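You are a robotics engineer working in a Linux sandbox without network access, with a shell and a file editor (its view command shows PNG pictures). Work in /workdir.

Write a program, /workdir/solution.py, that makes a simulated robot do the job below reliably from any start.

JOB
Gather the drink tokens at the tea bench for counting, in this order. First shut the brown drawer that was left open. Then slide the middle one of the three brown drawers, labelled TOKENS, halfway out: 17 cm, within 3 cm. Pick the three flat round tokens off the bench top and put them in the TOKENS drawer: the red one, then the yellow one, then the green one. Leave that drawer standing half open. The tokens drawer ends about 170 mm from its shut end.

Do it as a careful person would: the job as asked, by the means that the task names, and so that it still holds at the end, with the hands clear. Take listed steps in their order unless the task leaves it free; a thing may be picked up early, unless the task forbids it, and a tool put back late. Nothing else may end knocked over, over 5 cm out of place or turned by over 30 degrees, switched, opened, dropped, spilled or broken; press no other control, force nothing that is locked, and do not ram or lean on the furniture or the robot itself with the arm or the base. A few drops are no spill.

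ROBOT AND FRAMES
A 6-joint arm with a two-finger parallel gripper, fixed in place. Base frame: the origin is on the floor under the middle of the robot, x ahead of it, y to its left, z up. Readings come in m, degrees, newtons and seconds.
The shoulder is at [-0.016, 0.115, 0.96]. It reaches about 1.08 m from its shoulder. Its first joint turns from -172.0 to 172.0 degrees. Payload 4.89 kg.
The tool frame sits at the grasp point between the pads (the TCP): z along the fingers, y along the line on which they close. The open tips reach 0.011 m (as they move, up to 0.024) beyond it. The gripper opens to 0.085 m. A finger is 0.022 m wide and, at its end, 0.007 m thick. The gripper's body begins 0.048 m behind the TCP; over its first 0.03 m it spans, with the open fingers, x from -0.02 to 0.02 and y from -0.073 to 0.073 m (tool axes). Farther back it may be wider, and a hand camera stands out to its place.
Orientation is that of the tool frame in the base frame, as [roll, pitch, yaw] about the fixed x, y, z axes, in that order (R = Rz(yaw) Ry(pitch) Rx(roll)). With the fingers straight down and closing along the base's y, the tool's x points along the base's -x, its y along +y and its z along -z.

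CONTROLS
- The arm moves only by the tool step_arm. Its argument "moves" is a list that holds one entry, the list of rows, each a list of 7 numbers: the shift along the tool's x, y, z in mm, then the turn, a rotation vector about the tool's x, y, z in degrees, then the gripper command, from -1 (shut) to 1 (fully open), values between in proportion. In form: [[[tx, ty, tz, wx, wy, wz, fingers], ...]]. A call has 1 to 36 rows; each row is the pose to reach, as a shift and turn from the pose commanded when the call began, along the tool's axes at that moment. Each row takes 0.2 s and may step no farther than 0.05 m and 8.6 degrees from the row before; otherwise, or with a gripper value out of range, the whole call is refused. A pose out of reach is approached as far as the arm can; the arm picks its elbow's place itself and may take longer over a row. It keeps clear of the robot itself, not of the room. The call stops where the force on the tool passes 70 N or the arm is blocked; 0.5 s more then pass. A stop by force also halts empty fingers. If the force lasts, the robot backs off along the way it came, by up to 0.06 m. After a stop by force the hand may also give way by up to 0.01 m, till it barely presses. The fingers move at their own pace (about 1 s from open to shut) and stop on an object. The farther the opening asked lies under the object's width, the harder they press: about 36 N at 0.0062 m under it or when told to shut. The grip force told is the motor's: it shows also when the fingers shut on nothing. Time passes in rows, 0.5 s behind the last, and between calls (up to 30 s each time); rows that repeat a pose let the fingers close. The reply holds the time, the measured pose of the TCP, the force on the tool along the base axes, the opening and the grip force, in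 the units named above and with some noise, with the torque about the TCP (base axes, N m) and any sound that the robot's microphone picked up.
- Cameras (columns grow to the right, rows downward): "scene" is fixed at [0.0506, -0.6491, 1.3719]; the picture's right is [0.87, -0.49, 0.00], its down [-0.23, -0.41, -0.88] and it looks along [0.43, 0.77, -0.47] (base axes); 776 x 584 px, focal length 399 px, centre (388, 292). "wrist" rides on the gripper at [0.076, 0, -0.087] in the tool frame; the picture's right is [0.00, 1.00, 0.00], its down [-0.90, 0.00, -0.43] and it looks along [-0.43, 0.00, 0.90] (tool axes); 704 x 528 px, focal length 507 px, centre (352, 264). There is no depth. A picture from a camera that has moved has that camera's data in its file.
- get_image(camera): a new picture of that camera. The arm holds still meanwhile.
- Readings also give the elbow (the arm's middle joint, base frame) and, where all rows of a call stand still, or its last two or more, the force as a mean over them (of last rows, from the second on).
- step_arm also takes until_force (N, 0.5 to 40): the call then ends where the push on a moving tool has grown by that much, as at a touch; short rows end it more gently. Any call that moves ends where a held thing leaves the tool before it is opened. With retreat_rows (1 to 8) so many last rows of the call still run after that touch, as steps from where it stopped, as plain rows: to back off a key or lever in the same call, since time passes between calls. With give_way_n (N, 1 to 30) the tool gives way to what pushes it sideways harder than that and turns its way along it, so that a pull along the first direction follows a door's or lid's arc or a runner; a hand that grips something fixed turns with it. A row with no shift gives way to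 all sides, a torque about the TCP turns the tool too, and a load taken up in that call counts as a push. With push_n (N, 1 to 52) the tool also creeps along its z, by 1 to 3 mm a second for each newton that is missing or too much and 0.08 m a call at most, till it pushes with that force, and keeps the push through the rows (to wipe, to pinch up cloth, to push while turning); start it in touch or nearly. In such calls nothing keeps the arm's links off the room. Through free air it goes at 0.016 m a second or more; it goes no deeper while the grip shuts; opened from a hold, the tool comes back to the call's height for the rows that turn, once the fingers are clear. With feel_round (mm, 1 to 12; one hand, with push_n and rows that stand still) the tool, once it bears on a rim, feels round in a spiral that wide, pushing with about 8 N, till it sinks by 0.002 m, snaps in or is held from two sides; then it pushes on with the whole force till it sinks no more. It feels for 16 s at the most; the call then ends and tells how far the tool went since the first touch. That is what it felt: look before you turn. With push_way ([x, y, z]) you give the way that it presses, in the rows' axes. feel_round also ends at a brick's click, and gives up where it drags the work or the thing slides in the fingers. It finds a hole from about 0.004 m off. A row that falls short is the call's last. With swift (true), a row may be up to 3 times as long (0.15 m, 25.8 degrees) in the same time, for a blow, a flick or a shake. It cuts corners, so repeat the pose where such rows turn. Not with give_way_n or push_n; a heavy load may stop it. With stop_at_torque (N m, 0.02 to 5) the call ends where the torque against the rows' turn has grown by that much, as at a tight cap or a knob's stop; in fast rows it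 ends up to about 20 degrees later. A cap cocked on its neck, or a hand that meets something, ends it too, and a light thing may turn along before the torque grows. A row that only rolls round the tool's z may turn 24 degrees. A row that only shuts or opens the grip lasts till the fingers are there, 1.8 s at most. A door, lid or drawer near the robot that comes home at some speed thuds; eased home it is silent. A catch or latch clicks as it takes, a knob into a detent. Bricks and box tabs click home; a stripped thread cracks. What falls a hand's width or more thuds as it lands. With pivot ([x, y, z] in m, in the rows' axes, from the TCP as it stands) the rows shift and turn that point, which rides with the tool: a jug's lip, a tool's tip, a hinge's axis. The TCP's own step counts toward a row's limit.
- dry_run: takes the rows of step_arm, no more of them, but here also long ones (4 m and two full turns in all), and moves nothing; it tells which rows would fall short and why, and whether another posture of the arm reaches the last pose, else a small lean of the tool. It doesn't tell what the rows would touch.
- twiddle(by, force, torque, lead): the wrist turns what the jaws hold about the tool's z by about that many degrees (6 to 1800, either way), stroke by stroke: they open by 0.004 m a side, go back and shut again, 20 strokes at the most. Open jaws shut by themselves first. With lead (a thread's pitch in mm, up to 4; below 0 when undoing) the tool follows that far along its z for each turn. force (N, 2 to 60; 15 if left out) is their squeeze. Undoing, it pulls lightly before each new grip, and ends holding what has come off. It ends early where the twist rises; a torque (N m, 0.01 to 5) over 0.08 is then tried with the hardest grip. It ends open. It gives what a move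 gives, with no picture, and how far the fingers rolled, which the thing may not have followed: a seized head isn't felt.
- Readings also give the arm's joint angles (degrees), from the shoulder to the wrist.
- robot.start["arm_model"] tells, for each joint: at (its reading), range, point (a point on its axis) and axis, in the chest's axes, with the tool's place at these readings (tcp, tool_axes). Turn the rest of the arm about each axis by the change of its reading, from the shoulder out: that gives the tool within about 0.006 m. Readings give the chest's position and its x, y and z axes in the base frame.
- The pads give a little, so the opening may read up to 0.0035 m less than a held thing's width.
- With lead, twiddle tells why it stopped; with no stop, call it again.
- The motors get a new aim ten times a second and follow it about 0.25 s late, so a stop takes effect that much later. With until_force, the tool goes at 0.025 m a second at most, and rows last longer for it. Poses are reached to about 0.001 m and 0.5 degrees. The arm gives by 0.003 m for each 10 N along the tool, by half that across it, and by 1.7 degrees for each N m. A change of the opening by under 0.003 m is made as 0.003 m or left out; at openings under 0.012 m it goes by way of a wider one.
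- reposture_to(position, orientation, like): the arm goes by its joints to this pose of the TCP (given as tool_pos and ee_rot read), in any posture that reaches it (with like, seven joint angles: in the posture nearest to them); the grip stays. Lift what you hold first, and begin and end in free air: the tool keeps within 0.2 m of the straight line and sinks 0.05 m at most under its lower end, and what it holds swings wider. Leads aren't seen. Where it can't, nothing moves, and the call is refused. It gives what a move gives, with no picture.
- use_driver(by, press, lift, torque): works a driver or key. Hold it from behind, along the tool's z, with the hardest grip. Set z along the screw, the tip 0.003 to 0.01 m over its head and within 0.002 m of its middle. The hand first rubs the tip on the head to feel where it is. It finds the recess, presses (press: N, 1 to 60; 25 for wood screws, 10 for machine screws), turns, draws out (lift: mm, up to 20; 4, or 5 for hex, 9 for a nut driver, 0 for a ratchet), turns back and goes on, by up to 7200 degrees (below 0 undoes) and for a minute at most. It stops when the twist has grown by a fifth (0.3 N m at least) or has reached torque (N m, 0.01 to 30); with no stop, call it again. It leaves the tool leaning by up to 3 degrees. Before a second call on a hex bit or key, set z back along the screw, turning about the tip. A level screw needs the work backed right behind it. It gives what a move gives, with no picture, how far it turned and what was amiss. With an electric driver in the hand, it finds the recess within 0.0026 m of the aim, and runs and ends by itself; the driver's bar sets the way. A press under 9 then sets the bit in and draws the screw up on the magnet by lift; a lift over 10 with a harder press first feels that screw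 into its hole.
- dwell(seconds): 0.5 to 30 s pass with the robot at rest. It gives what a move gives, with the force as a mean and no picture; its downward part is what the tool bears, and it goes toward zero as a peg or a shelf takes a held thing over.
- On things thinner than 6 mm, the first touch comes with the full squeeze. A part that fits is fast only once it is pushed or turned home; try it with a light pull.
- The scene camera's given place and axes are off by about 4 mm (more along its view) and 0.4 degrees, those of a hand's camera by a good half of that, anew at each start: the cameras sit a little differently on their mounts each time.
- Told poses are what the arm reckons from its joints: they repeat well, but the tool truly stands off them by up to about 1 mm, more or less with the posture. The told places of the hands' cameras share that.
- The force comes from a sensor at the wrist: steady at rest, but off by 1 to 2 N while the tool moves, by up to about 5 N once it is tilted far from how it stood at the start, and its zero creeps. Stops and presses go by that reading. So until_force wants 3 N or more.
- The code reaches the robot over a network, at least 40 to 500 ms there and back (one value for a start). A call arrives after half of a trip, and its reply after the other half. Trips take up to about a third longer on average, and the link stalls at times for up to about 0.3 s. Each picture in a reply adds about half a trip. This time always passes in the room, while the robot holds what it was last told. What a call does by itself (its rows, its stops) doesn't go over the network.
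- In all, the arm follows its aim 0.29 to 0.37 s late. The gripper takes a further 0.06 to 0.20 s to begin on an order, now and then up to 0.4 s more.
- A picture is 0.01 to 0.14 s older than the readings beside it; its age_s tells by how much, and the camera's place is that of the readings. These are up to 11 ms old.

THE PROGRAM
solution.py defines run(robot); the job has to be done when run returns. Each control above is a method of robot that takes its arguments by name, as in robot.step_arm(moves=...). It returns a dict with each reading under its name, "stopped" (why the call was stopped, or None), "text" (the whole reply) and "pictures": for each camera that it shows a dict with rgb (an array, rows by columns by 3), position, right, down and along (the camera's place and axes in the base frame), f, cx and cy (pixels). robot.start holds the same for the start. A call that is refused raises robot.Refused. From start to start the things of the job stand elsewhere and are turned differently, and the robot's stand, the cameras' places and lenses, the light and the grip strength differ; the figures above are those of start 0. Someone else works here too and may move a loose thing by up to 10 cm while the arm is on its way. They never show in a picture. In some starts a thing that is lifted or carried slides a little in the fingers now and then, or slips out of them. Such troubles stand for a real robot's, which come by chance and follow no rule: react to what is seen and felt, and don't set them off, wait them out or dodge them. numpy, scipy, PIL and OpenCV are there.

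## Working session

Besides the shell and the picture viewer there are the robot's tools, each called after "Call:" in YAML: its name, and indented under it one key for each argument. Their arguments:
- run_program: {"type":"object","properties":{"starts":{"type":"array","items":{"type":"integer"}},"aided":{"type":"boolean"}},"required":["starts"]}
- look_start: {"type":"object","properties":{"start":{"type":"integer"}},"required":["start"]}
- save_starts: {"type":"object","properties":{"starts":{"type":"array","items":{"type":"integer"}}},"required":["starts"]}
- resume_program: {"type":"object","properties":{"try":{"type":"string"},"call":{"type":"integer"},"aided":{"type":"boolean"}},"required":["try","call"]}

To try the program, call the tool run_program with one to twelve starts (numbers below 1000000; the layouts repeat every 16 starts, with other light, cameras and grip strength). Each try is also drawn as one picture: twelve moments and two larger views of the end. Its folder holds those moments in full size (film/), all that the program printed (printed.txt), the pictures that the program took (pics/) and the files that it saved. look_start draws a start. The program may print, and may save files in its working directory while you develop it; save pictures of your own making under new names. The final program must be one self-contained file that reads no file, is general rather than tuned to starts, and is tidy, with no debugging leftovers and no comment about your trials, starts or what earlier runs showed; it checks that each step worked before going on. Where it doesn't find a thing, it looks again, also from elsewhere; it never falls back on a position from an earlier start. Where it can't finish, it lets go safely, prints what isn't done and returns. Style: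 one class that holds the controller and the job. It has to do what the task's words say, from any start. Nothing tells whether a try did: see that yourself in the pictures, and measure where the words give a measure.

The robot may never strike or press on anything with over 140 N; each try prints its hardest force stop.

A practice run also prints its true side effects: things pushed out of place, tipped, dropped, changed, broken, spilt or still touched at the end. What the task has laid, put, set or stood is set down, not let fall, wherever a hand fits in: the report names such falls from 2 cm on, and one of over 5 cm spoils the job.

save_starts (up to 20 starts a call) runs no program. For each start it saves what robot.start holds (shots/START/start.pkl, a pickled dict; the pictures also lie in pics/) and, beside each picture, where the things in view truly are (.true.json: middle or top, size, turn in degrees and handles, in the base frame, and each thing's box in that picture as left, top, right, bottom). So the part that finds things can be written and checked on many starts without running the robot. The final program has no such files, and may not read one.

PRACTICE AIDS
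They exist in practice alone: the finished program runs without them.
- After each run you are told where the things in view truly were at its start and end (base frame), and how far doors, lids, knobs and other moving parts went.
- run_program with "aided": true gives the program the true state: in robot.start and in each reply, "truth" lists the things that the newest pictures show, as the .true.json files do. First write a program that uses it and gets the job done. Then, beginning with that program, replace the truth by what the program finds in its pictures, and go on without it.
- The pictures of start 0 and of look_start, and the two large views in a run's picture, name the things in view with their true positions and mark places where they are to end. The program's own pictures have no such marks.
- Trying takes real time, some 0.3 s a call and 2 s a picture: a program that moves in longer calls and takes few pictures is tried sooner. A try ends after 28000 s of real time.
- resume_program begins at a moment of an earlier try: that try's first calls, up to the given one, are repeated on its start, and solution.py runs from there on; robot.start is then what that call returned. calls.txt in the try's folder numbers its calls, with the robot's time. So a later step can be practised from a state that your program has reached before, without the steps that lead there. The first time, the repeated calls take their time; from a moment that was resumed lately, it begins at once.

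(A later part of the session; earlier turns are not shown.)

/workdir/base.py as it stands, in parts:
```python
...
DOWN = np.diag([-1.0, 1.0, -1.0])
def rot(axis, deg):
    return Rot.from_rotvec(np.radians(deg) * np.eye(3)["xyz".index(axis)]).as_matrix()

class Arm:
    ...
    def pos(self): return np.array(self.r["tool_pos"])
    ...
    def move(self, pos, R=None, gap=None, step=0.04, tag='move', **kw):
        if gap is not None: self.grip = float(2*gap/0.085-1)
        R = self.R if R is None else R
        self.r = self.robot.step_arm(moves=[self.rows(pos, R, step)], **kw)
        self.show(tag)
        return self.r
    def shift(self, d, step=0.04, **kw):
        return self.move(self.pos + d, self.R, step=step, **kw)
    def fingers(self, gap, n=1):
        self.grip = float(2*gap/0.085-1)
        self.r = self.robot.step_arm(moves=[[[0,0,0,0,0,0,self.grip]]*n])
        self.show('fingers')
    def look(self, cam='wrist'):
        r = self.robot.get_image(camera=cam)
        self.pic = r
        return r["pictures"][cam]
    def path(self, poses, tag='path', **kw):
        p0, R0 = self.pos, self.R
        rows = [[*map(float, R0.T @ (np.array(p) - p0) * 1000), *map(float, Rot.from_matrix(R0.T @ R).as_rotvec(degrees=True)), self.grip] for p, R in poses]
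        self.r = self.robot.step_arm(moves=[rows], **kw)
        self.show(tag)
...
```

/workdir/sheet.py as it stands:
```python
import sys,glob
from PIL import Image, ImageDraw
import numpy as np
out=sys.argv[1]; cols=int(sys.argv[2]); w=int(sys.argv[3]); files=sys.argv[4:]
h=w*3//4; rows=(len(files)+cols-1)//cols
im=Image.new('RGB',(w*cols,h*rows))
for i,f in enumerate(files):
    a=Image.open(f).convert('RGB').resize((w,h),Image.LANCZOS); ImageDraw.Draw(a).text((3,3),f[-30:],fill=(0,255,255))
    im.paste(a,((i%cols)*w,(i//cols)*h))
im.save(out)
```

```bash
cd /workdir; d=$(ls -d runs/* | tail -1); cat $d/printed.txt | sed 's/ T \[[^]]*\]//; s/STOP None \[\]//' | cut -c1-190; tail -3 $d/calls.txt
```

```text
move t 3.1 [0.4497, 0.0007, 1.0493] [149.9, -0.2, 90.0] F [0.4, 0.7, -1.4] gap 0.0852 0.0 q [-29.9, -33.7, 0.0, 138.4, 131.3, 75.4, 63.5] 
[[-4.09576022e-01  5.73576436e-01  7.09406480e-01]
 [ 8.66025404e-01  2.22044605e-16  5.00000000e-01]
 [ 2.86788218e-01  8.19152044e-01 -4.96731765e-01]]
-0.13 50 20 every row is in reach
-0.13 50 30 every row is in reach
-0.13 50 40 every row is in reach
-0.13 60 20 would fall short: row 7, 8, 9, 10, 11, 12, 13, 14 (row 7: th
-0.13 60 30 every row is in reach
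-0.13 60 40 every row is in reach
-0.13 70 20 would fall short: row 6, 7, 8, 9, 10, 11, 12, 13, 14 (row 6:
-0.13 70 30 would fall short: row 7, 8, 9, 10, 11, 12, 13, 14 (row 7: th
-0.13 70 40 every row is in reach
-0.23 50 20 every row is in reach
-0.23 50 30 every row is in reach
-0.23 50 40 every row is in reach
-0.23 60 20 every row is in reach
-0.23 60 30 every row is in reach
-0.23 60 40 every row is in reach
-0.23 70 20 every row is in reach
-0.23 70 30 every row is in reach
-0.23 70 40 every row is in reach
0.22 50 -30 every row is in reach
0.22 50 -15 every row is in reach
0.22 50 0 every row is in reach
0.22 50 15 would fall short: row 13, 14 (row 13: the arm would meet the
0.22 50 30 would fall short: row 11, 12, 13, 14 (row 11: the arm would 
0.22 60 -30 every row is in reach
0.22 60 -15 every row is in reach
0.22 60 0 would fall short: row 13, 14 (row 13: the arm would meet the
0.22 60 15 would fall short: row 11, 12, 13, 14 (row 11: joint 4 at its
0.22 60 30 would fall short: row 11, 12, 13, 14 (row 11: the arm would 
0.32 50 -30 every row is in reach
0.32 50 -15 every row is in reach
0.32 50 0 every row is in reach
0.32 50 15 every row is in reach
0.32 50 30 every row is in reach
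0.32 60 -30 every row is in reach
0.32 60 -15 every row is in reach
0.32 60 0 every row is in reach
0.32 60 15 every row is in reach
0.32 60 30 would fall short: row 13, 14 (row 13: joint 4 at its end (1 
{'stopped': None, 'text': 'would fall short: row 13, 14 (row 13: joint 4 at its end (1 is at the shoulder); short by 0.006 m and 0.0 degrees; another posture of the arm reaches the last pose
move t 9.6 [0.4199, 0.2996, 0.9997] [125.2, 0.0, 90.1] F [0.0, 1.2, -2.7] gap 0.0304 0.1 q [38.4, 2.6, 0.0, 142.1, 192.7, 120.4, 114.4] 
move t 11.4 [0.4684, 0.32, 0.8192] [125.0, 0.3, 90.1] F [1.1, 0.7, -2.1] gap 0.0304 0.0 q [36.3, 42.3, 0.0, 136.7, 228.0, 119.1, 112.5] 
move t 15.8 [0.5441, 0.3207, 0.7669] [124.9, 0.0, 89.8] F [0.3, 1.1, -2.3] gap 0.0304 0.1 q [30.2, 52.4, 0.0, 126.3, 229.7, 114.6, 108.6] 
fingers t 17.4 [0.5437, 0.3207, 0.766] [125.0, 0.3, 90.0] F [-1.7, 0.8, -2.4] gap 0.0096 36.2 q [30.2, 52.4, 0.0, 126.3, 229.7, 114.5, 108.3] 
move t 19.8 [0.6636, 0.3208, 0.766] [125.0, 0.4, 90.0] F [-1.7, 3.4, -2.4] gap 0.0096 35.9 q [23.5, 54.6, 0.0, 111.7, 218.9, 109.3, 103.7] 
move t 23.1 [0.6937, 0.3209, 0.7661] [125.2, 0.4, 90.1] F [-2.3, 2.3, -2.2] gap 0.0096 36.0 q [22.1, 55.4, 0.0, 107.6, 215.8, 108.0, 102.8] STOP stopped in row 14: the force on the tool chan
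fingers t 24.5 [0.6937, 0.3209, 0.7674] [124.9, -0.1, 89.6] F [-0.1, 1.4, -2.5] gap 0.0304 0.2 q [22.2, 55.4, 0.0, 107.6, 216.0, 108.3, 103.4] 
move t 25.9 [0.5953, 0.3202, 0.8358] [124.9, -0.1, 89.6] F [1.0, 1.1, -2.8] gap 0.0304 0.1 q [26.9, 42.2, 0.0, 123.2, 217.4, 112.0, 106.5] 
move t 29.3 [0.6168, -0.191, 0.822] [121.2, -16.6, 115.6] F [0.7, 0.8, -3.0] gap 0.0304 0.0 q [-54.7, 34.6, 0.0, 125.0, 159.3, 29.7, 18.9] 
move t 35.1 [0.6975, -0.1301, 0.763] [121.4, -16.7, 115.5] F [-1.4, 1.4, -4.0] gap 0.03 0.0 q [-43.0, 50.2, 0.0, 116.2, 185.6, 31.9, 41.6] STOP stopped in row 13: the force on the tool chang
move t 36.3 [0.6948, -0.1349, 0.7666] [121.4, -16.7, 115.0] F [1.0, 0.7, -3.6] gap 0.0304 0.1 q [-43.5, 49.6, 0.0, 116.6, 185.3, 31.9, 41.5] 
fingers t 37.8 [0.6943, -0.135, 0.7658] [121.3, -16.5, 115.5] F [-1.9, 1.2, -2.9] gap 0.0096 36.0 q [-43.6, 49.6, 0.0, 116.6, 184.8, 31.7, 40.7] 
move t 41.4 [0.5098, -0.1347, 0.7662] [121.1, -16.3, 115.4] F [2.9, -6.3, -3.3] gap 0.0096 36.0 q [-63.4, 36.2, 0.0, 143.1, 164.8, 30.8, 2.2] 
fingers t 43.9 [0.5096, -0.1347, 0.7662] [121.2, -16.3, 115.5] F [0.9, 0.6, -3.1] gap 0.0304 0.1 q [-63.4, 36.2, 0.0, 143.1, 164.8, 30.9, 2.1] 
move t 45.1 [0.4666, -0.1632, 0.7956] [120.9, -16.7, 115.0] F [0.5, 1.0, -3.1] gap 0.0304 0.1 q [-71.9, 25.0, 0.0, 144.3, 142.5, 33.4, -12.0] 
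move t 48.3 [0.4504, -0.1296, 1.0004] [-179.8, -0.1, 180.0] F [0.2, 0.7, -0.8] gap 0.0 26.2 q [-37.3, -10.7, 0.0, 120.9, 110.2, 90.2, -37.3] 
move t 50.4 [0.6602, -0.1291, 0.959] [-179.9, -0.2, 180.0] F [0.3, 0.7, -0.6] gap 0.0 26.8 q [-24.7, 19.5, 0.0, 94.6, 113.9, 90.2, -24.7] 
move t 51.4 [0.6594, -0.1301, 0.9254] [179.6, 0.1, -180.0] F [0.1, 0.4, -0.2] gap 0.0 25.9 q [-25.0, 21.3, 0.0, 97.4, 118.7, 89.6, -25.0] 
EDGE t 54.5 [0.6789, -0.1305, 0.9254] [179.7, 0.1, 180.0] F [-0.9, 0.1, -0.4] gap 0.0 26.9 q [-24.3, 23.7, 0.0, 93.9, 117.6, 89.7, -24.2] STOP stopped in row 12: the force on the tool change
fingers t 55.8 [0.6789, -0.1305, 0.9254] [179.7, 0.1, 180.0] F [-0.5, 0.1, -0.2] gap 0.0 26.4 q [-24.3, 23.7, 0.0, 94.0, 117.6, 89.7, -24.3] 
move t 56.8 [0.66, -0.13, 0.9602] [-179.9, 0.0, 180.0] F [0.8, 0.8, -0.3] gap 0.0 26.0 q [-24.8, 19.3, 0.0, 94.6, 113.9, 90.1, -24.7] 
move t 58.0 [0.7102, -0.1789, 0.9596] [-180.0, -0.2, 180.0] F [-0.1, 0.2, -0.4] gap 0.0 26.2 q [-26.8, 27.2, 0.0, 83.1, 110.1, 90.1, -26.8] 
TOP shut t 60.9 [0.7107, -0.1792, 0.9436] [-179.9, -0.1, 180.0] F [-0.2, 0.2, 0.3] gap 0.0 26.0 q [-26.8, 28.0, 0.0, 84.4, 112.3, 90.1, -26.8] STOP stopped in row 12: the force on the tool c
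fingers t 62.3 [0.7107, -0.1791, 0.9436] [-179.9, -0.1, 180.0] F [-0.1, 0.2, -0.5] gap 0.0 26.3 q [-26.8, 28.0, 0.0, 84.4, 112.3, 90.1, -26.8] 
move t 63.9 [0.7097, -0.1809, 0.96] [179.8, 0.0, -180.0] F [0.0, 0.5, -0.8] gap 0.0456 0.0 q [-27.1, 27.1, 0.0, 83.2, 110.2, 89.8, -27.1] 
fingers t 64.9 [0.7097, -0.1809, 0.9599] [179.8, 0.0, -180.0] F [0.2, 0.3, -0.8] gap 0.0456 0.2 q [-27.1, 27.1, 0.0, 83.2, 110.2, 89.8, -27.1] 
TOP 46 t 68.0 [0.7098, -0.1808, 0.9415] [179.8, 0.0, -180.0] F [0.0, 0.6, -0.2] gap 0.0456 0.1 q [-27.1, 28.0, 0.0, 84.7, 112.6, 89.9, -27.0] STOP stopped in row 12: the force on the tool ch
fingers t 69.4 [0.7098, -0.1809, 0.9415] [179.8, 0.0, -180.0] F [-0.1, 0.5, -0.2] gap 0.0456 0.1 q [-27.1, 28.0, 0.0, 84.7, 112.6, 89.8, -27.0] 
move t 71.0 [0.7098, -0.1797, 0.9597] [-179.9, 0.4, -180.0] F [0.2, 0.7, -0.6] gap 0.0 26.4 q [-27.0, 26.9, 0.0, 83.8, 111.0, 89.9, -27.0] 
move t 72.8 [0.5527, -0.1306, 0.9609] [180.0, -0.1, 180.0] F [0.4, 0.0, -0.8] gap 0.0 26.1 q [-30.0, 5.9, 0.0, 111.4, 117.2, 90.0, -30.0] 
move t 74.0 [0.5528, -0.1295, 0.9149] [180.0, -0.3, 180.0] F [0.1, -0.3, -0.1] gap 0.0 25.5 q [-29.9, 9.5, 0.0, 115.0, 124.2, 90.2, -29.9] 
FRONT TOP t 77.0 [0.5531, -0.1294, 0.8977] [180.0, -0.3, 180.0] F [0.0, -0.3, 0.4] gap 0.0 26.5 q [-29.9, 10.9, 0.0, 116.3, 127.0, 90.1, -29.9] STOP stopped in row 12: the force on the tool 
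fingers t 78.4 [0.5531, -0.1294, 0.8977] [180.0, -0.3, 180.0] F [0.0, -0.2, 0.1] gap 0.0 26.3 q [-29.9, 10.9, 0.0, 116.3, 127.0, 90.2, -29.9] 
move t 79.7 [0.5528, -0.1299, 1.0] [179.8, 0.4, -180.0] F [0.3, 0.1, -1.1] gap 0.046 0.0 q [-30.2, 3.4, 0.0, 107.9, 111.6, 89.7, -30.2] 
77 78.4 s step_arm
78 79.7 s step_arm
79 79.8 s get_image
```

```bash
cd /workdir; cat > ex4.py <<'EOF'

SLOT = [(0.96, 38, -0.068), (0.83, 38, -0.068), (0.81, 38, -0.066), (0.803, 45, -0.063), (0.797, 54, -0.058), (0.79, 60, -0.054), (0.78, 62, -0.053), (0.76, 62, -0.053)]
def run(robot):
    a = Arm(robot)
    edge = 0.690
    for tok, y, lean in (([0.728, 0.024], -0.194, 0), ([0.778, -0.129], -0.121, 0), ([0.831, -0.313], 0.032, 8)):
        a.move([*tok, 1.0], DOWN, gap=0.046); a.look()
        a.move([*tok, 0.955], DOWN); a.look()
        a.shift([0, 0, -0.02], step=0.002, until_force=4, tag='TOUCH')
        a.shift([0, 0, 0.0012]); a.look()
        a.fingers(0.0); a.look()
        a.shift([0, 0, 0.015], step=0.005); a.look()
        poses = [(np.array([edge + x, y + (0.022 * 0), z]), rot('x', lean) @ rot('z', th) @ DOWN) for z, th, x in SLOT]
        a.move([0.72, y, 0.96], poses[0][1], step=0.03)
        a.move(*poses[0], step=0.02); a.look()
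        a.move(*poses[1], step=0.02, until_force=4); a.look('scene')
        for p in poses[2:]:
            a.move(*p, until_force=4)
        a.look(); a.look('scene')
        a.shift([0, 0, -0.02], step=0.002, until_force=4, tag='FLOOR')
        a.shift([0, 0, 0.001])
        a.fingers(0.04); a.look()
        a.move(*poses[-1]); 
        for p in poses[-2::-1]:
            a.move(*p, until_force=4)
        a.look()
        a.move([0.66, -0.13, 1.0], DOWN, gap=0.085); a.look()
EOF
cat base.py ex4.py > solution.py
```

```text
(no output)
```

Call:
resume_program:
  try: "004_start0"
  call: 79
  aided: true

```text
start 0: the program ran to its end; ended at 232 s after 117 calls; force stops 0; side effects: none; picture: runs/005_start0/film.png
truly, at the start (base frame, m): spoons drawer middle [0.728, 0.321, 0.764], slid to 0.15 (shut 0.0, open 0.336); tokens drawer middle [0.878, -0.13, 0.764], slid to 0.0 (shut 0.0, open 0.336); drink token middle [0.728, 0.024, 0.922], turned -49.0 degrees; drink token middle [0.778, -0.129, 0.922], turned -89.0 degrees; drink token middle [0.831, -0.313, 0.922], turned -77.0 degrees
truly, at the end (base frame, m): spoons drawer middle [0.878, 0.321, 0.764], slid to -0.0 (shut 0.0, open 0.336); tokens drawer middle [0.694, -0.13, 0.764], slid to 0.1843 (shut 0.0, open 0.336); drink token middle [0.637, -0.194, 0.727], turned 15.0 degrees; inside of the tokens drawer top [0.739, -0.13, 0.725], turned 0.0 degrees; drink token middle [0.636, -0.122, 0.731], turned -27.0 degrees; drink token middle [0.637, 0.034, 0.727], turned -17.0 degrees; drink token middle [0.637, -0.121, 0.727], turned 1.0 degrees; drink token middle [0.683, -0.121, 0.727], turned -106.0 degrees; drink token middle [0.636, -0.16, 0.727], turned -102.0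 degrees; drink token middle [0.682, -0.163, 0.727], turned 139.0 degrees; drink token middle [0.722, -0.116, 0.727], turned -119.0 degrees; drink token middle [0.723, -0.161, 0.727], turned 174.0 degrees; drink token middle [0.638, -0.052, 0.727], turned -178.0 degrees; drink token middle [0.68, -0.05, 0.727], turned 146.0 degrees; drink token middle [0.679, -0.227, 0.727], turned -104.0 degrees; drink token middle [0.637, -0.227, 0.727], turned -54.0 degrees
truly, parts that move: spoons drawer slides from 0 (shut) to 336 (open) mm: 150 at the start, -0 to 150 on the way, -0 at the end; tokens drawer slides from 0 (shut) to 336 (open) mm: 0 at the start, 0 to 184.4 on the way, 184.3 at the end; coffee cupboard door turns from 0 (shut) to 110 (open) degrees: 0 at the start, 0 to 0 on the way, 0 at the end; tea cupboard door turns from 0 (shut) to 110 (open) degrees: 0 at the start, 0 to 0 on the way, 0 at the end; matches drawer slides from 0 (shut) to 336 (open) mm: 0 at the start, 0 to 0 on the way, 0 at the end
0.04, 0.13, 0.05] gap 0.0312 36.3 q [-13.8, 30.1, 0.0, 111.0, 139.5, 81.9, -75.9] STOP None []
move t 210.3 [0.6371, 0.032, 0.7607] [176.3, 7.0, -118.3] F [0.2, 0.0, -0.3] T [0.01, 0.02, 0.02] gap 0.0312 36.1 q [-13.6, 32.4, 0.0, 111.1, 141.7, 82.3, -75.6] STOP None []
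FLOOR t 213.0 [0.6375, 0.0319, 0.7504] [176.4, 7.0, -118.2] F [0.9, 0.0, -0.2] T [0.0, 0.06, 0.05] gap 0.0312 35.6 q [-13.6, 33.7, 0.0, 111.2, 143.1, 82.3, -75.6] STOP stopped in row 9: the force on the tool changed by as much as was asked; the commanded pose now lies on the row's line, as far along as the tool got []
move t 213.9 [0.6374, 0.0319, 0.7515] [176.3, 7.0, -118.3] F [1.0, 0.0, -0.5] T [0.0, 0.14, 0.04] gap 0.0312 36.0 q [-13.6, 33.5, 0.0, 111.1, 142.9, 82.3, -75.6] STOP None []
fingers t 215.3 [0.6375, 0.0319, 0.7516] [176.4, 7.0, -118.3] F [0.8, 0.2, -0.5] T [-0.03, 0.12, 0.03] gap 0.04 0.1 q [-13.6, 33.5, 0.0, 111.1, 142.9, 82.3, -75.6] STOP None []
move t 216.4 [0.6364, 0.0323, 0.7594] [175.9, 7.0, -118.3] F [0.6, -0.5, -0.8] T [0.06, 0.07, 0.01] gap 0.04 0.0 q [-13.6, 32.6, 0.0, 110.9, 141.2, 82.2, -75.7] STOP None []
move t 218.0 [0.6372, 0.0319, 0.7795] [176.3, 7.0, -117.9] F [1.1, 0.6, -0.3] T [-0.07, 0.15, 0.02] gap 0.04 0.1 q [-13.6, 30.3, 0.0, 110.6, 139.0, 82.3, -76.0] STOP None []
move t 219.2 [0.6357, 0.0314, 0.7903] [175.8, 7.0, -120.5] F [0.8, 0.3, -1.1] T [-0.01, 0.11, 0.02] gap 0.04 0.0 q [-13.7, 29.0, 0.0, 110.5, 137.5, 82.1, -73.6] STOP None []
move t 220.3 [0.632, 0.0326, 0.7974] [175.5, 6.5, -126.1] F [1.1, 0.2, -0.7] T [-0.02, 0.12, 0.01] gap 0.04 0.1 q [-13.6, 27.8, 0.0, 111.2, 137.3, 82.3, -67.9] STOP None []
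move t 221.5 [0.6272, 0.0312, 0.8031] [174.3, 5.5, -135.3] F [0.8, 0.1, -0.8] T [0.0, 0.12, 0.0] gap 0.04 0.0 q [-13.8, 26.8, 0.0, 111.6, 136.4, 82.4, -58.9] STOP None []
move t 222.6 [0.6239, 0.0332, 0.81] [173.8, 4.7, -142.2] F [0.6, 0.4, -0.8] T [-0.03, 0.07, 0.0] gap 0.04 0.0 q [-13.7, 25.7, 0.0, 112.0, 135.8, 82.5, -51.8] STOP None []
move t 224.2 [0.6222, 0.0314, 0.8299] [173.6, 5.2, -142.2] F [0.4, 0.5, -0.8] T [-0.04, 0.04, 0.01] gap 0.04 0.0 q [-14.1, 23.4, 0.0, 111.7, 133.2, 82.0, -52.4] STOP None []
move t 230.1 [0.6221, 0.032, 0.9598] [173.9, 4.8, -142.2] F [0.5, 0.2, -0.7] T [-0.04, 0.06, 0.01] gap 0.04 0.0 q [-13.9, 12.7, 0.0, 103.2, 114.1, 82.5, -52.0] STOP None []
move t 232.1 [0.66, -0.1304, 0.999] [179.8, -0.2, 179.8] F [0.2, 0.3, -0.6] T [-0.04, 0.03, -0.01] gap 0.0852 0.0 q [-24.9, 17.5, 0.0, 90.9, 108.2, 89.9, -24.7] STOP None []
```

```bash
cd /workdir; d=$(ls -d runs/* | tail -1); cat $d/printed.txt | sed 's/ q \[[^]]*\]//; s/STOP None \[\]//' | cut -c1-170; ls $d/pics | grep png | tr '\n' ' '
```

```text
move t 81.9 [0.7276, 0.0251, 0.9987] [-179.6, 0.0, -180.0] F [0.3, 0.4, -0.9] T [-0.07, 0.01, 0.01] gap 0.0456 0.1 
move t 83.2 [0.7282, 0.0232, 0.9548] [179.6, -0.3, 180.0] F [0.3, 0.1, 0.4] T [-0.02, 0.04, 0.04] gap 0.0456 0.1 
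TOUCH t 86.1 [0.728, 0.0231, 0.9415] [179.7, -0.3, 180.0] F [0.8, 0.2, 0.5] T [-0.01, 0.08, 0.01] gap 0.046 0.0 STOP stopped in row 11: the force on the tool changed by a
move t 87.1 [0.7281, 0.0231, 0.9425] [179.6, -0.3, 180.0] F [0.5, 0.0, -0.8] T [-0.01, 0.06, 0.02] gap 0.0456 0.0 
fingers t 88.8 [0.7281, 0.0232, 0.9433] [179.7, -0.3, -180.0] F [0.9, -0.3, 1.0] T [-0.1, 0.08, 0.01] gap 0.0312 35.5 
move t 90.5 [0.7277, 0.0232, 0.9577] [179.6, -0.3, 180.0] F [0.9, 0.0, -0.9] T [-0.02, 0.11, 0.0] gap 0.0312 35.9 
move t 93.1 [0.7206, -0.1945, 0.96] [-179.9, 0.0, -142.0] F [0.7, 0.2, 0.3] T [-0.03, 0.1, 0.02] gap 0.0312 35.8 
move t 94.9 [0.6217, -0.1933, 0.9604] [-179.9, 0.1, -141.9] F [0.8, 0.0, -0.5] T [0.01, 0.11, 0.01] gap 0.0312 36.5 
move t 101.0 [0.6222, -0.1942, 0.8301] [180.0, 0.0, -141.9] F [0.4, 0.3, -1.2] T [-0.05, 0.03, 0.02] gap 0.0312 35.8 
move t 102.9 [0.6234, -0.1941, 0.8102] [-179.9, 0.0, -141.9] F [-0.1, 0.3, -0.1] T [-0.05, -0.03, 0.03] gap 0.0312 35.7 
move t 104.0 [0.6274, -0.1942, 0.8032] [179.9, 0.0, -135.2] F [0.4, 0.5, -0.1] T [-0.09, 0.05, 0.03] gap 0.0312 35.8 
move t 105.2 [0.6311, -0.1944, 0.7967] [179.9, 0.0, -126.1] F [0.6, 0.3, 0.0] T [-0.07, 0.08, 0.01] gap 0.0312 36.0 
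move t 106.3 [0.6373, -0.1936, 0.7901] [179.8, 0.0, -119.8] F [0.3, 0.2, 0.0] T [-0.04, 0.02, 0.02] gap 0.0312 35.9 
move t 107.5 [0.6365, -0.1945, 0.7797] [-179.6, 0.0, -118.2] F [0.1, -0.3, 0.2] T [0.04, 0.01, 0.01] gap 0.0312 35.4 
move t 109.0 [0.6366, -0.1936, 0.7602] [179.9, 0.0, -117.7] F [0.2, 0.1, 0.0] T [-0.03, 0.03, 0.01] gap 0.0312 35.9 
FLOOR t 111.9 [0.6366, -0.1938, 0.7483] [179.9, 0.0, -117.7] F [0.5, 0.1, 0.4] T [-0.03, 0.03, 0.03] gap 0.0312 36.0 STOP stopped in row 9: the force on the tool changed 
move t 112.8 [0.6368, -0.1938, 0.7493] [179.9, 0.0, -117.7] F [0.5, 0.2, 0.2] T [-0.05, 0.06, 0.02] gap 0.0312 36.0 
fingers t 114.0 [0.6368, -0.1939, 0.7493] [179.9, 0.0, -117.7] F [0.6, 0.2, 0.2] T [-0.04, 0.06, 0.02] gap 0.04 0.1 
move t 115.1 [0.6366, -0.1935, 0.7603] [179.9, 0.0, -118.2] F [0.8, -0.1, -0.7] T [0.01, 0.13, 0.0] gap 0.04 0.1 
move t 116.7 [0.6376, -0.1942, 0.78] [179.9, 0.0, -118.2] F [0.4, 0.2, -0.6] T [-0.04, 0.04, -0.01] gap 0.04 0.1 
move t 117.9 [0.6355, -0.1944, 0.7893] [179.9, 0.0, -119.8] F [0.0, 0.3, -1.0] T [-0.06, -0.01, -0.01] gap 0.04 0.1 
move t 119.0 [0.6323, -0.1937, 0.7971] [-179.8, 0.0, -126.1] F [0.1, 0.6, -1.1] T [-0.06, -0.01, 0.0] gap 0.04 0.1 
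move t 120.2 [0.6276, -0.1942, 0.8032] [-179.7, 0.0, -134.9] F [0.5, 0.2, -0.6] T [-0.04, 0.06, 0.0] gap 0.04 0.1 
move t 121.3 [0.6231, -0.1941, 0.81] [180.0, 0.0, -141.9] F [0.9, 1.0, -0.7] T [-0.15, 0.1, 0.0] gap 0.04 0.0 
move t 122.9 [0.6226, -0.1935, 0.83] [180.0, -0.1, -141.9] F [-0.1, -0.4, -1.0] T [0.04, -0.03, -0.01] gap 0.04 0.1 
move t 128.8 [0.6219, -0.1948, 0.9602] [180.0, -0.1, -141.9] F [-0.2, -0.1, -0.8] T [0.0, -0.03, 0.0] gap 0.04 0.0 
move t 130.8 [0.6612, -0.1298, 0.9993] [179.8, -0.1, 179.9] F [0.6, 0.2, -0.7] T [-0.02, 0.07, 0.0] gap 0.0852 0.1 
move t 132.3 [0.7777, -0.1295, 1.0004] [179.8, -0.2, 179.9] F [0.1, 0.3, -0.2] T [-0.05, 0.0, 0.0] gap 0.0464 0.1 
move t 133.6 [0.7779, -0.1297, 0.9548] [-180.0, 0.4, 179.9] F [0.1, 0.0, -0.7] T [0.0, 0.01, 0.02] gap 0.0464 0.0 
TOUCH t 136.4 [0.7779, -0.1294, 0.9413] [-180.0, 0.4, 179.9] F [0.2, 0.0, 0.3] T [0.0, 0.03, 0.03] gap 0.0464 0.0 STOP stopped in row 10: the force on the tool changed by
move t 137.4 [0.778, -0.1296, 0.9423] [-180.0, 0.4, 179.9] F [0.1, 0.0, -0.2] T [-0.01, 0.04, 0.02] gap 0.0464 0.0 
fingers t 139.2 [0.7781, -0.1297, 0.9433] [-180.0, 0.4, 179.9] F [0.5, -0.2, 1.6] T [-0.01, 0.06, 0.0] gap 0.0316 36.0 
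move t 140.9 [0.7778, -0.1295, 0.9575] [-180.0, 0.5, 179.9] F [0.4, 0.3, -0.6] T [-0.04, 0.05, -0.01] gap 0.0316 35.7 
move t 142.8 [0.72, -0.1209, 0.9603] [180.0, -0.4, -141.9] F [0.0, 0.2, 0.1] T [-0.02, -0.02, 0.0] gap 0.0316 35.8 
move t 144.6 [0.6219, -0.1212, 0.9599] [-179.9, -0.1, -142.0] F [0.6, 0.0, -0.1] T [-0.01, 0.08, 0.0] gap 0.0316 35.2 
move t 150.7 [0.6225, -0.1201, 0.8304] [179.8, 0.3, -142.0] F [0.5, 0.1, -0.4] T [-0.03, 0.05, 0.03] gap 0.0316 35.7 
move t 152.5 [0.6236, -0.1208, 0.8096] [179.9, -0.2, -142.0] F [1.0, 0.2, -0.4] T [-0.04, 0.17, 0.02] gap 0.0316 36.3 
move t 153.6 [0.6277, -0.1216, 0.8028] [-179.6, 0.0, -135.1] F [0.6, 0.4, -0.3] T [-0.06, 0.08, 0.03] gap 0.0316 36.1 
move t 154.7 [0.6315, -0.1207, 0.7974] [179.9, -0.1, -126.0] F [0.6, 0.1, -0.3] T [-0.03, 0.06, 0.03] gap 0.0316 35.8 
move t 155.8 [0.6361, -0.1207, 0.79] [179.8, 0.2, -120.1] F [-0.4, -0.3, -0.3] T [0.03, -0.06, 0.0] gap 0.0316 36.2 
move t 157.0 [0.6373, -0.1213, 0.7801] [-179.8, 0.2, -117.9] F [0.0, -0.6, 0.0] T [0.07, 0.01, 0.03] gap 0.0316 35.9 
move t 158.6 [0.6366, -0.1209, 0.7594] [-179.9, -0.3, -117.8] F [-0.1, 0.2, -0.1] T [-0.05, -0.01, 0.01] gap 0.0316 35.1 
FLOOR t 160.9 [0.6364, -0.1208, 0.7519] [-179.9, -0.3, -117.8] F [0.5, 0.2, -0.1] T [-0.03, 0.05, 0.04] gap 0.0316 35.2 STOP stopped in row 7: the force on the tool chang
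move t 161.9 [0.6365, -0.1209, 0.7529] [-179.9, -0.3, -117.8] F [0.3, 0.2, -0.3] T [-0.05, 0.04, 0.02] gap 0.0316 35.8 
fingers t 163.1 [0.6365, -0.1209, 0.7529] [-179.9, -0.3, -117.8] F [0.5, 0.2, -0.3] T [-0.02, 0.06, 0.03] gap 0.04 0.1 
move t 164.2 [0.6374, -0.1212, 0.7604] [179.8, 0.1, -118.2] F [-0.4, -0.2, -0.4] T [0.02, -0.07, 0.0] gap 0.04 0.1 
move t 165.8 [0.6369, -0.1211, 0.7797] [179.9, 0.1, -118.2] F [0.5, -0.3, -0.1] T [0.03, 0.08, -0.01] gap 0.04 0.0 
move t 167.0 [0.6359, -0.1203, 0.7897] [179.9, 0.1, -119.7] F [0.3, 0.5, -0.5] T [-0.09, 0.04, 0.0] gap 0.04 0.1 
move t 168.1 [0.6315, -0.1212, 0.7973] [-179.8, 0.1, -126.2] F [0.6, 0.6, 0.0] T [-0.08, 0.07, -0.02] gap 0.04 0.1 
move t 169.2 [0.6276, -0.121, 0.8027] [-179.7, -0.3, -134.8] F [0.8, 0.6, -0.8] T [-0.08, 0.12, 0.0] gap 0.04 0.1 
move t 170.4 [0.6237, -0.1209, 0.8101] [179.8, 0.1, -142.1] F [0.4, 0.4, -0.9] T [-0.07, 0.05, 0.0] gap 0.04 0.2 
move t 171.9 [0.6223, -0.1212, 0.83] [179.8, 0.1, -142.1] F [0.6, 0.1, -0.5] T [-0.02, 0.09, 0.0] gap 0.04 0.0 
move t 177.9 [0.6217, -0.1207, 0.9602] [-179.9, -0.3, -142.1] F [0.4, -0.2, -0.3] T [0.02, 0.05, 0.0] gap 0.04 0.0 
move t 179.8 [0.66, -0.1294, 1.0002] [-180.0, 0.0, 180.0] F [0.3, 0.3, -0.4] T [-0.06, 0.03, 0.01] gap 0.0848 0.0 
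move t 182.3 [0.8318, -0.3129, 0.9999] [179.9, -0.1, -179.9] F [0.1, -0.3, -0.6] T [0.03, 0.02, 0.0] gap 0.046 0.0 
move t 183.6 [0.8316, -0.3125, 0.9551] [-179.9, 0.2, -179.9] F [0.1, -0.2, -0.1] T [0.03, 0.02, 0.02] gap 0.046 0.2 
TOUCH t 186.6 [0.8313, -0.3125, 0.9412] [-179.9, 0.3, -179.9] F [0.8, 0.0, 0.4] T [0.0, 0.08, 0.02] gap 0.046 0.3 STOP stopped in row 11: the force on the tool changed by
move t 187.6 [0.8314, -0.3126, 0.9425] [-179.9, 0.3, -179.9] F [0.9, -0.4, -0.2] T [0.05, 0.12, 0.02] gap 0.046 0.0 
fingers t 189.3 [0.8313, -0.3128, 0.9433] [-179.9, 0.3, -179.9] F [1.1, 0.6, 1.5] T [0.01, 0.1, 0.0] gap 0.0312 35.8 
move t 191.0 [0.831, -0.3125, 0.9574] [-179.9, 0.3, -179.9] F [0.1, -0.3, -0.8] T [0.05, 0.0, 0.0] gap 0.0312 35.6 
move t 194.6 [0.7202, 0.0321, 0.9604] [173.5, 4.8, -142.5] F [0.7, 0.3, -0.1] T [-0.04, 0.08, 0.03] gap 0.0312 36.1 
move t 196.3 [0.6224, 0.0313, 0.9597] [173.9, 5.0, -142.0] F [0.6, 0.4, -0.6] T [-0.04, 0.08, 0.03] gap 0.0312 35.5 
move t 202.5 [0.6218, 0.0322, 0.8298] [173.8, 4.9, -142.4] F [0.8, 0.0, -0.6] T [0.02, 0.11, 0.04] gap 0.0312 35.7 
move t 204.2 [0.6233, 0.0325, 0.8103] [173.8, 4.9, -142.0] F [0.6, 0.2, -0.5] T [-0.04, 0.06, 0.03] gap 0.0312 35.5 
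move t 205.3 [0.6271, 0.0313, 0.8025] [174.0, 5.8, -135.6] F [0.5, 0.1, -0.6] T [-0.03, 0.06, 0.03] gap 0.0312 36.0 
move t 206.5 [0.6318, 0.0323, 0.7976] [175.3, 6.1, -126.2] F [0.4, -0.1, -0.7] T [0.02, 0.05, 0.02] gap 0.0312 35.9 
move t 207.6 [0.637, 0.0319, 0.7897] [175.9, 7.0, -120.3] F [-0.1, -0.4, -0.8] T [0.05, -0.03, 0.03] gap 0.0312 35.9 
move t 208.8 [0.6362, 0.0322, 0.7795] [176.4, 7.5, -118.2] F [1.1, 0.3, -0.5] T [-0.04, 0.13, 0.05] gap 0.0312 36.3 
move t 210.3 [0.6371, 0.032, 0.7607] [176.3, 7.0, -118.3] F [0.2, 0.0, -0.3] T [0.01, 0.02, 0.02] gap 0.0312 36.1 
FLOOR t 213.0 [0.6375, 0.0319, 0.7504] [176.4, 7.0, -118.2] F [0.9, 0.0, -0.2] T [0.0, 0.06, 0.05] gap 0.0312 35.6 STOP stopped in row 9: the force on the tool changed by
move t 213.9 [0.6374, 0.0319, 0.7515] [176.3, 7.0, -118.3] F [1.0, 0.0, -0.5] T [0.0, 0.14, 0.04] gap 0.0312 36.0 
fingers t 215.3 [0.6375, 0.0319, 0.7516] [176.4, 7.0, -118.3] F [0.8, 0.2, -0.5] T [-0.03, 0.12, 0.03] gap 0.04 0.1 
move t 216.4 [0.6364, 0.0323, 0.7594] [175.9, 7.0, -118.3] F [0.6, -0.5, -0.8] T [0.06, 0.07, 0.01] gap 0.04 0.0 
move t 218.0 [0.6372, 0.0319, 0.7795] [176.3, 7.0, -117.9] F [1.1, 0.6, -0.3] T [-0.07, 0.15, 0.02] gap 0.04 0.1 
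move t 219.2 [0.6357, 0.0314, 0.7903] [175.8, 7.0, -120.5] F [0.8, 0.3, -1.1] T [-0.01, 0.11, 0.02] gap 0.04 0.0 
move t 220.3 [0.632, 0.0326, 0.7974] [175.5, 6.5, -126.1] F [1.1, 0.2, -0.7] T [-0.02, 0.12, 0.01] gap 0.04 0.1 
move t 221.5 [0.6272, 0.0312, 0.8031] [174.3, 5.5, -135.3] F [0.8, 0.1, -0.8] T [0.0, 0.12, 0.0] gap 0.04 0.0 
move t 222.6 [0.6239, 0.0332, 0.81] [173.8, 4.7, -142.2] F [0.6, 0.4, -0.8] T [-0.03, 0.07, 0.0] gap 0.04 0.0 
move t 224.2 [0.6222, 0.0314, 0.8299] [173.6, 5.2, -142.2] F [0.4, 0.5, -0.8] T [-0.04, 0.04, 0.01] gap 0.04 0.0 
move t 230.1 [0.6221, 0.032, 0.9598] [173.9, 4.8, -142.2] F [0.5, 0.2, -0.7] T [-0.04, 0.06, 0.01] gap 0.04 0.0 
move t 232.1 [0.66, -0.1304, 0.999] [179.8, -0.2, 179.8] F [0.2, 0.3, -0.6] T [-0.04, 0.03, -0.01] gap 0.0852 0.0 
093_wrist.png 095_wrist.png 097_wrist.png 101_wrist.png 103_wrist.png 105_wrist.png 109_wrist.png 112_scene.png 120_wrist.png 121_scene.png 125_wrist.png 137_wrist.png 139_wrist.png 141_wrist.png 143_wrist.png 147_wrist.png 149_wrist.png 151_wrist.png 155_wrist.png 157_scene.png 164_wrist.png 165_scene.png 169_wrist.png 180_wrist.png 182_wrist.png 184_wrist.png 186_wrist.png 190_wrist.png 192_wrist.png 194_wrist.png 197_wrist.png 200_scene.png 207_wrist.png 208_scene.png 212_wrist.png 222_wrist.png 224_wrist.png 
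```

```bash
cd /workdir; p=runs/005_start0/pics; python3 sheet.py pics/a.png 4 470 $p/{093,095,097,101,103,105,109}_wrist.png $p/112_scene.png $p/120_wrist.png $p/121_scene.png $p/{125,137,139,182,184,207,212,222,224}_wrist.png $p/208_scene.png
```

```text
(no output)
```

View /workdir/pics/a.png

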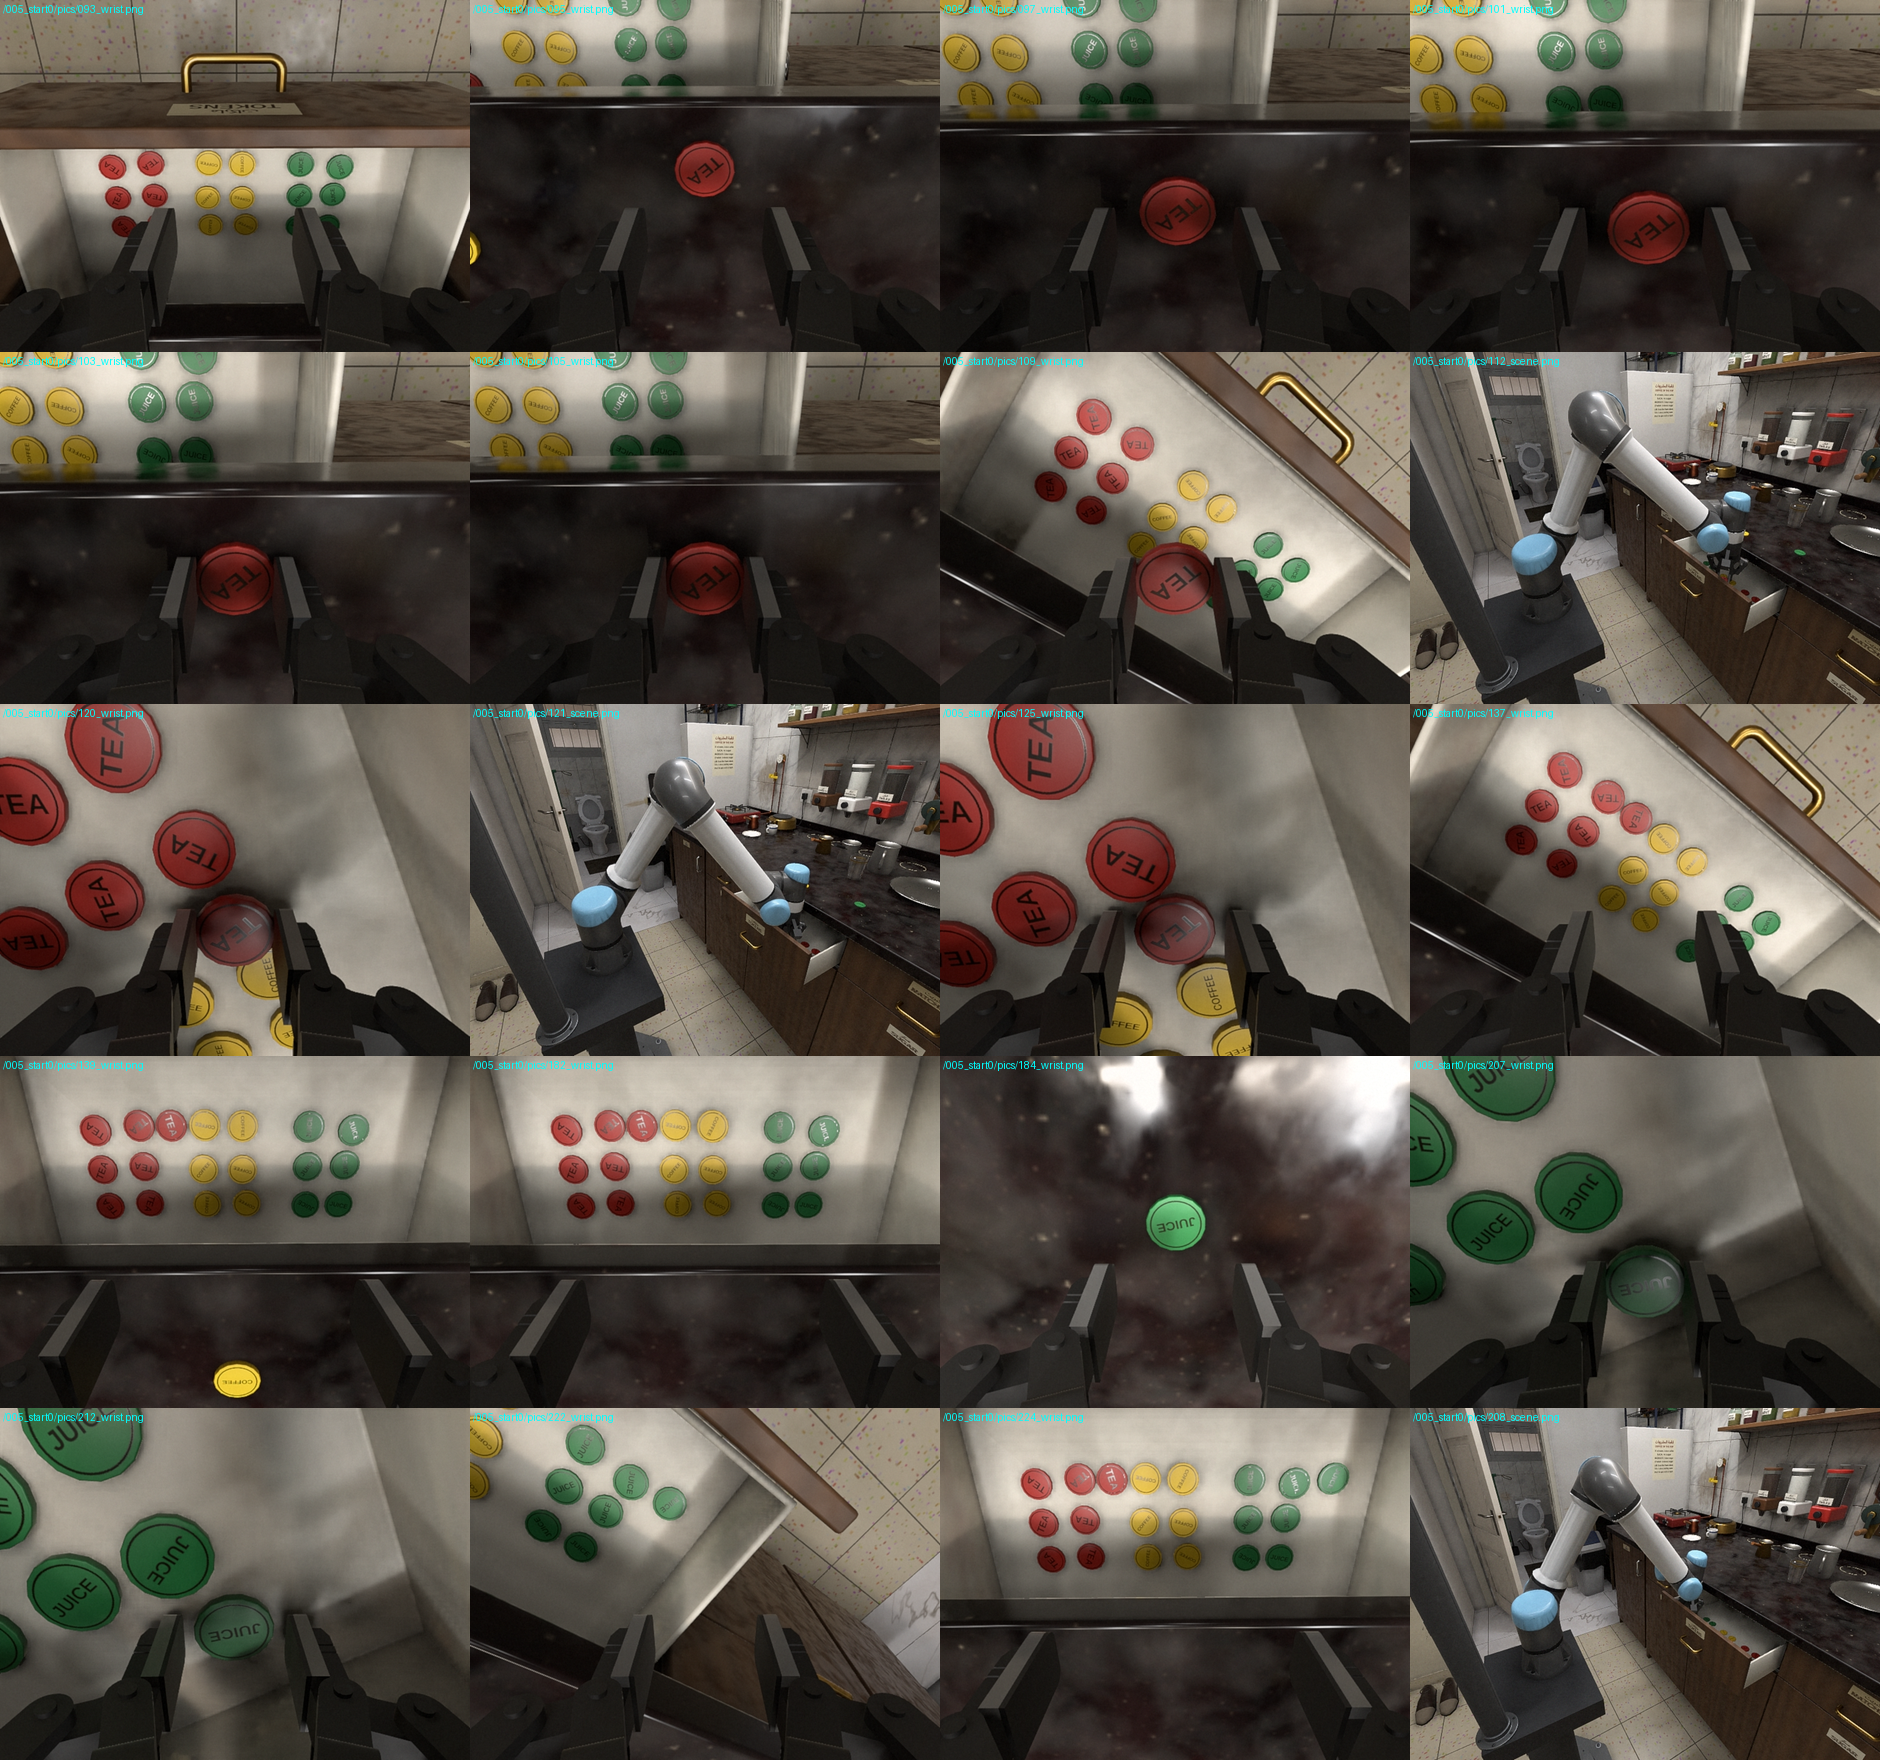

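```bash
cd /workdir; cat > ex5.py <<'EOF'
import json
SLOT = [(0.96, 38, -0.068), (0.87, 38, -0.068), (0.85, 38, -0.068), (0.83, 38, -0.068), (0.81, 38, -0.066), (0.803, 45, -0.063), (0.797, 54, -0.058), (0.79, 60, -0.054), (0.78, 62, -0.053), (0.76, 62, -0.053)]
def grasp(al, psi): return rot('y', -al) @ DOWN @ rot('z', 90) @ rot('y', psi)
def run(robot):
    a = Arm(robot)
    T = {t['name']: t for t in robot.start['truth']}
    hs = np.array(T['spoons drawer']['handles'][0]); ht = np.array(T['tokens drawer']['handles'][0])
    toks = sorted([t['centre'] for t in robot.start['truth'] if t['name'] == 'drink token' and t['centre'][2] > 0.9], key=lambda c: -c[1])
    log = []
    def look(tag):
        p = a.look(); log.append(dict(tag=tag, position=list(map(float, p['position'])), truth=a.pic['truth']))
        json.dump(log, open('log.json', 'w'))
        return a.pic['truth']
    for y, yaw in ((-0.38, -15), (-0.21, -15), (-0.04, 0), (0.13, 0), (0.30, 0)):
        a.move([0.37, y, 1.10], rot('z', yaw) @ rot('y', -20) @ DOWN); look('survey')
    G = grasp(52, 0)
    a.move(hs - 0.10 * G[:, 2] + [0, 0, 0.15], G, gap=0.03)
    a.move(hs - 0.10 * G[:, 2], G); look('pre spoons')
    a.move(hs - 0.008 * G[:, 2], G, until_force=6)
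    a.fingers(0.0)
    a.shift([0.06, 0, 0], step=0.012, tag='PUSH')
    a.shift([0.06, 0, 0], step=0.012, tag='PUSH')
    a.shift([0.05, 0, 0], step=0.003, until_force=20, tag='HOME')
    a.fingers(0.03)
    a.shift(-0.10 * G[:, 2]); look('post spoons')
    G = grasp(52, 30)
    a.move(ht - 0.10 * G[:, 2], G); look('pre tokens')
    a.move(ht + 0.01 * G[:, 2], G, step=0.01, until_force=5, tag='FRONT')
    a.move(ht - 0.008 * G[:, 2], G)
    a.fingers(0.0)
    a.shift([-0.02, 0, 0], step=0.005, tag='PULL')
    a.shift([-0.165, 0, 0], step=0.012, tag='PULL')
    a.fingers(0.03)
    a.shift(-0.06 * G[:, 2])
    a.move([a.pos[0], a.pos[1], 1.0], DOWN, gap=0.085)
    edge = ht[0] - 0.010
    over = lambda: (a.move([edge - 0.11, ht[1], 1.02], rot('y', 10) @ DOWN, gap=0.085), look('over'))
    over()
    for dy in (0.2, 0, -0.2):
        a.move([edge + 0.0, ht[1] + dy, 1.13], rot('y', -5) @ DOWN); look('sweep')
    for tok, dy, lean in zip(toks, (-0.0635, 0.0435, 0.162), (0, 0, 8)):
        y = ht[1] + dy
        def near(tr):
            c = [t['centre'] for t in tr if t['name'] == 'drink token' and t['centre'][2] > 0.9]
            c = min(c, key=lambda c: np.linalg.norm(np.array(c) - tok)) if c else tok
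            if np.linalg.norm(np.array(c) - tok) > 0.003: print('MOVED', tok, c)
            return c
        a.move([tok[0] - 0.05, tok[1], 1.02], DOWN, gap=0.085); tok = near(look('near'))
        a.move([*tok[:2], 0.96], DOWN, gap=0.05); tok = near(look('hover'))
        a.move([*tok[:2], 0.95], DOWN)
        a.shift([0, 0, -0.02], step=0.002, until_force=4, tag='TOUCH')
        a.shift([0, 0, 0.002]); tok = near(look('down'))
        a.fingers(0.0)
        a.shift([0, 0, 0.012], step=0.005); look('held')
        poses = [(np.array([edge + x, y, z]), rot('x', lean) @ rot('z', th) @ DOWN) for z, th, x in SLOT]
        a.move([edge + 0.035, y, 0.957], poses[0][1], step=0.03); look('held')
        if a.r['finger_gap'] < 0.02: print('LOST', a.r['text']); a.shift([0, 0, 0.08], gap=0.085); look('lost'); continue
        a.move(*poses[0], step=0.025)
        a.move(*poses[1], step=0.025)
        a.path(poses[2:] + [(poses[-1][0] - [0, 0, 0.003 * k], poses[-1][1]) for k in range(1, 8)], until_force=4, tag='FLOOR')
        if a.r['finger_gap'] < 0.02: print('LOST', a.r['text'])
        a.shift([0, 0, 0.001])
        a.fingers(0.04)
        a.path([p for p in poses[:0:-1] if p[0][2] > a.pos[2]], until_force=6)
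        a.move(*poses[0])
        over()
EOF
cat base.py ex5.py > solution.py
```

```text
(no output)
```

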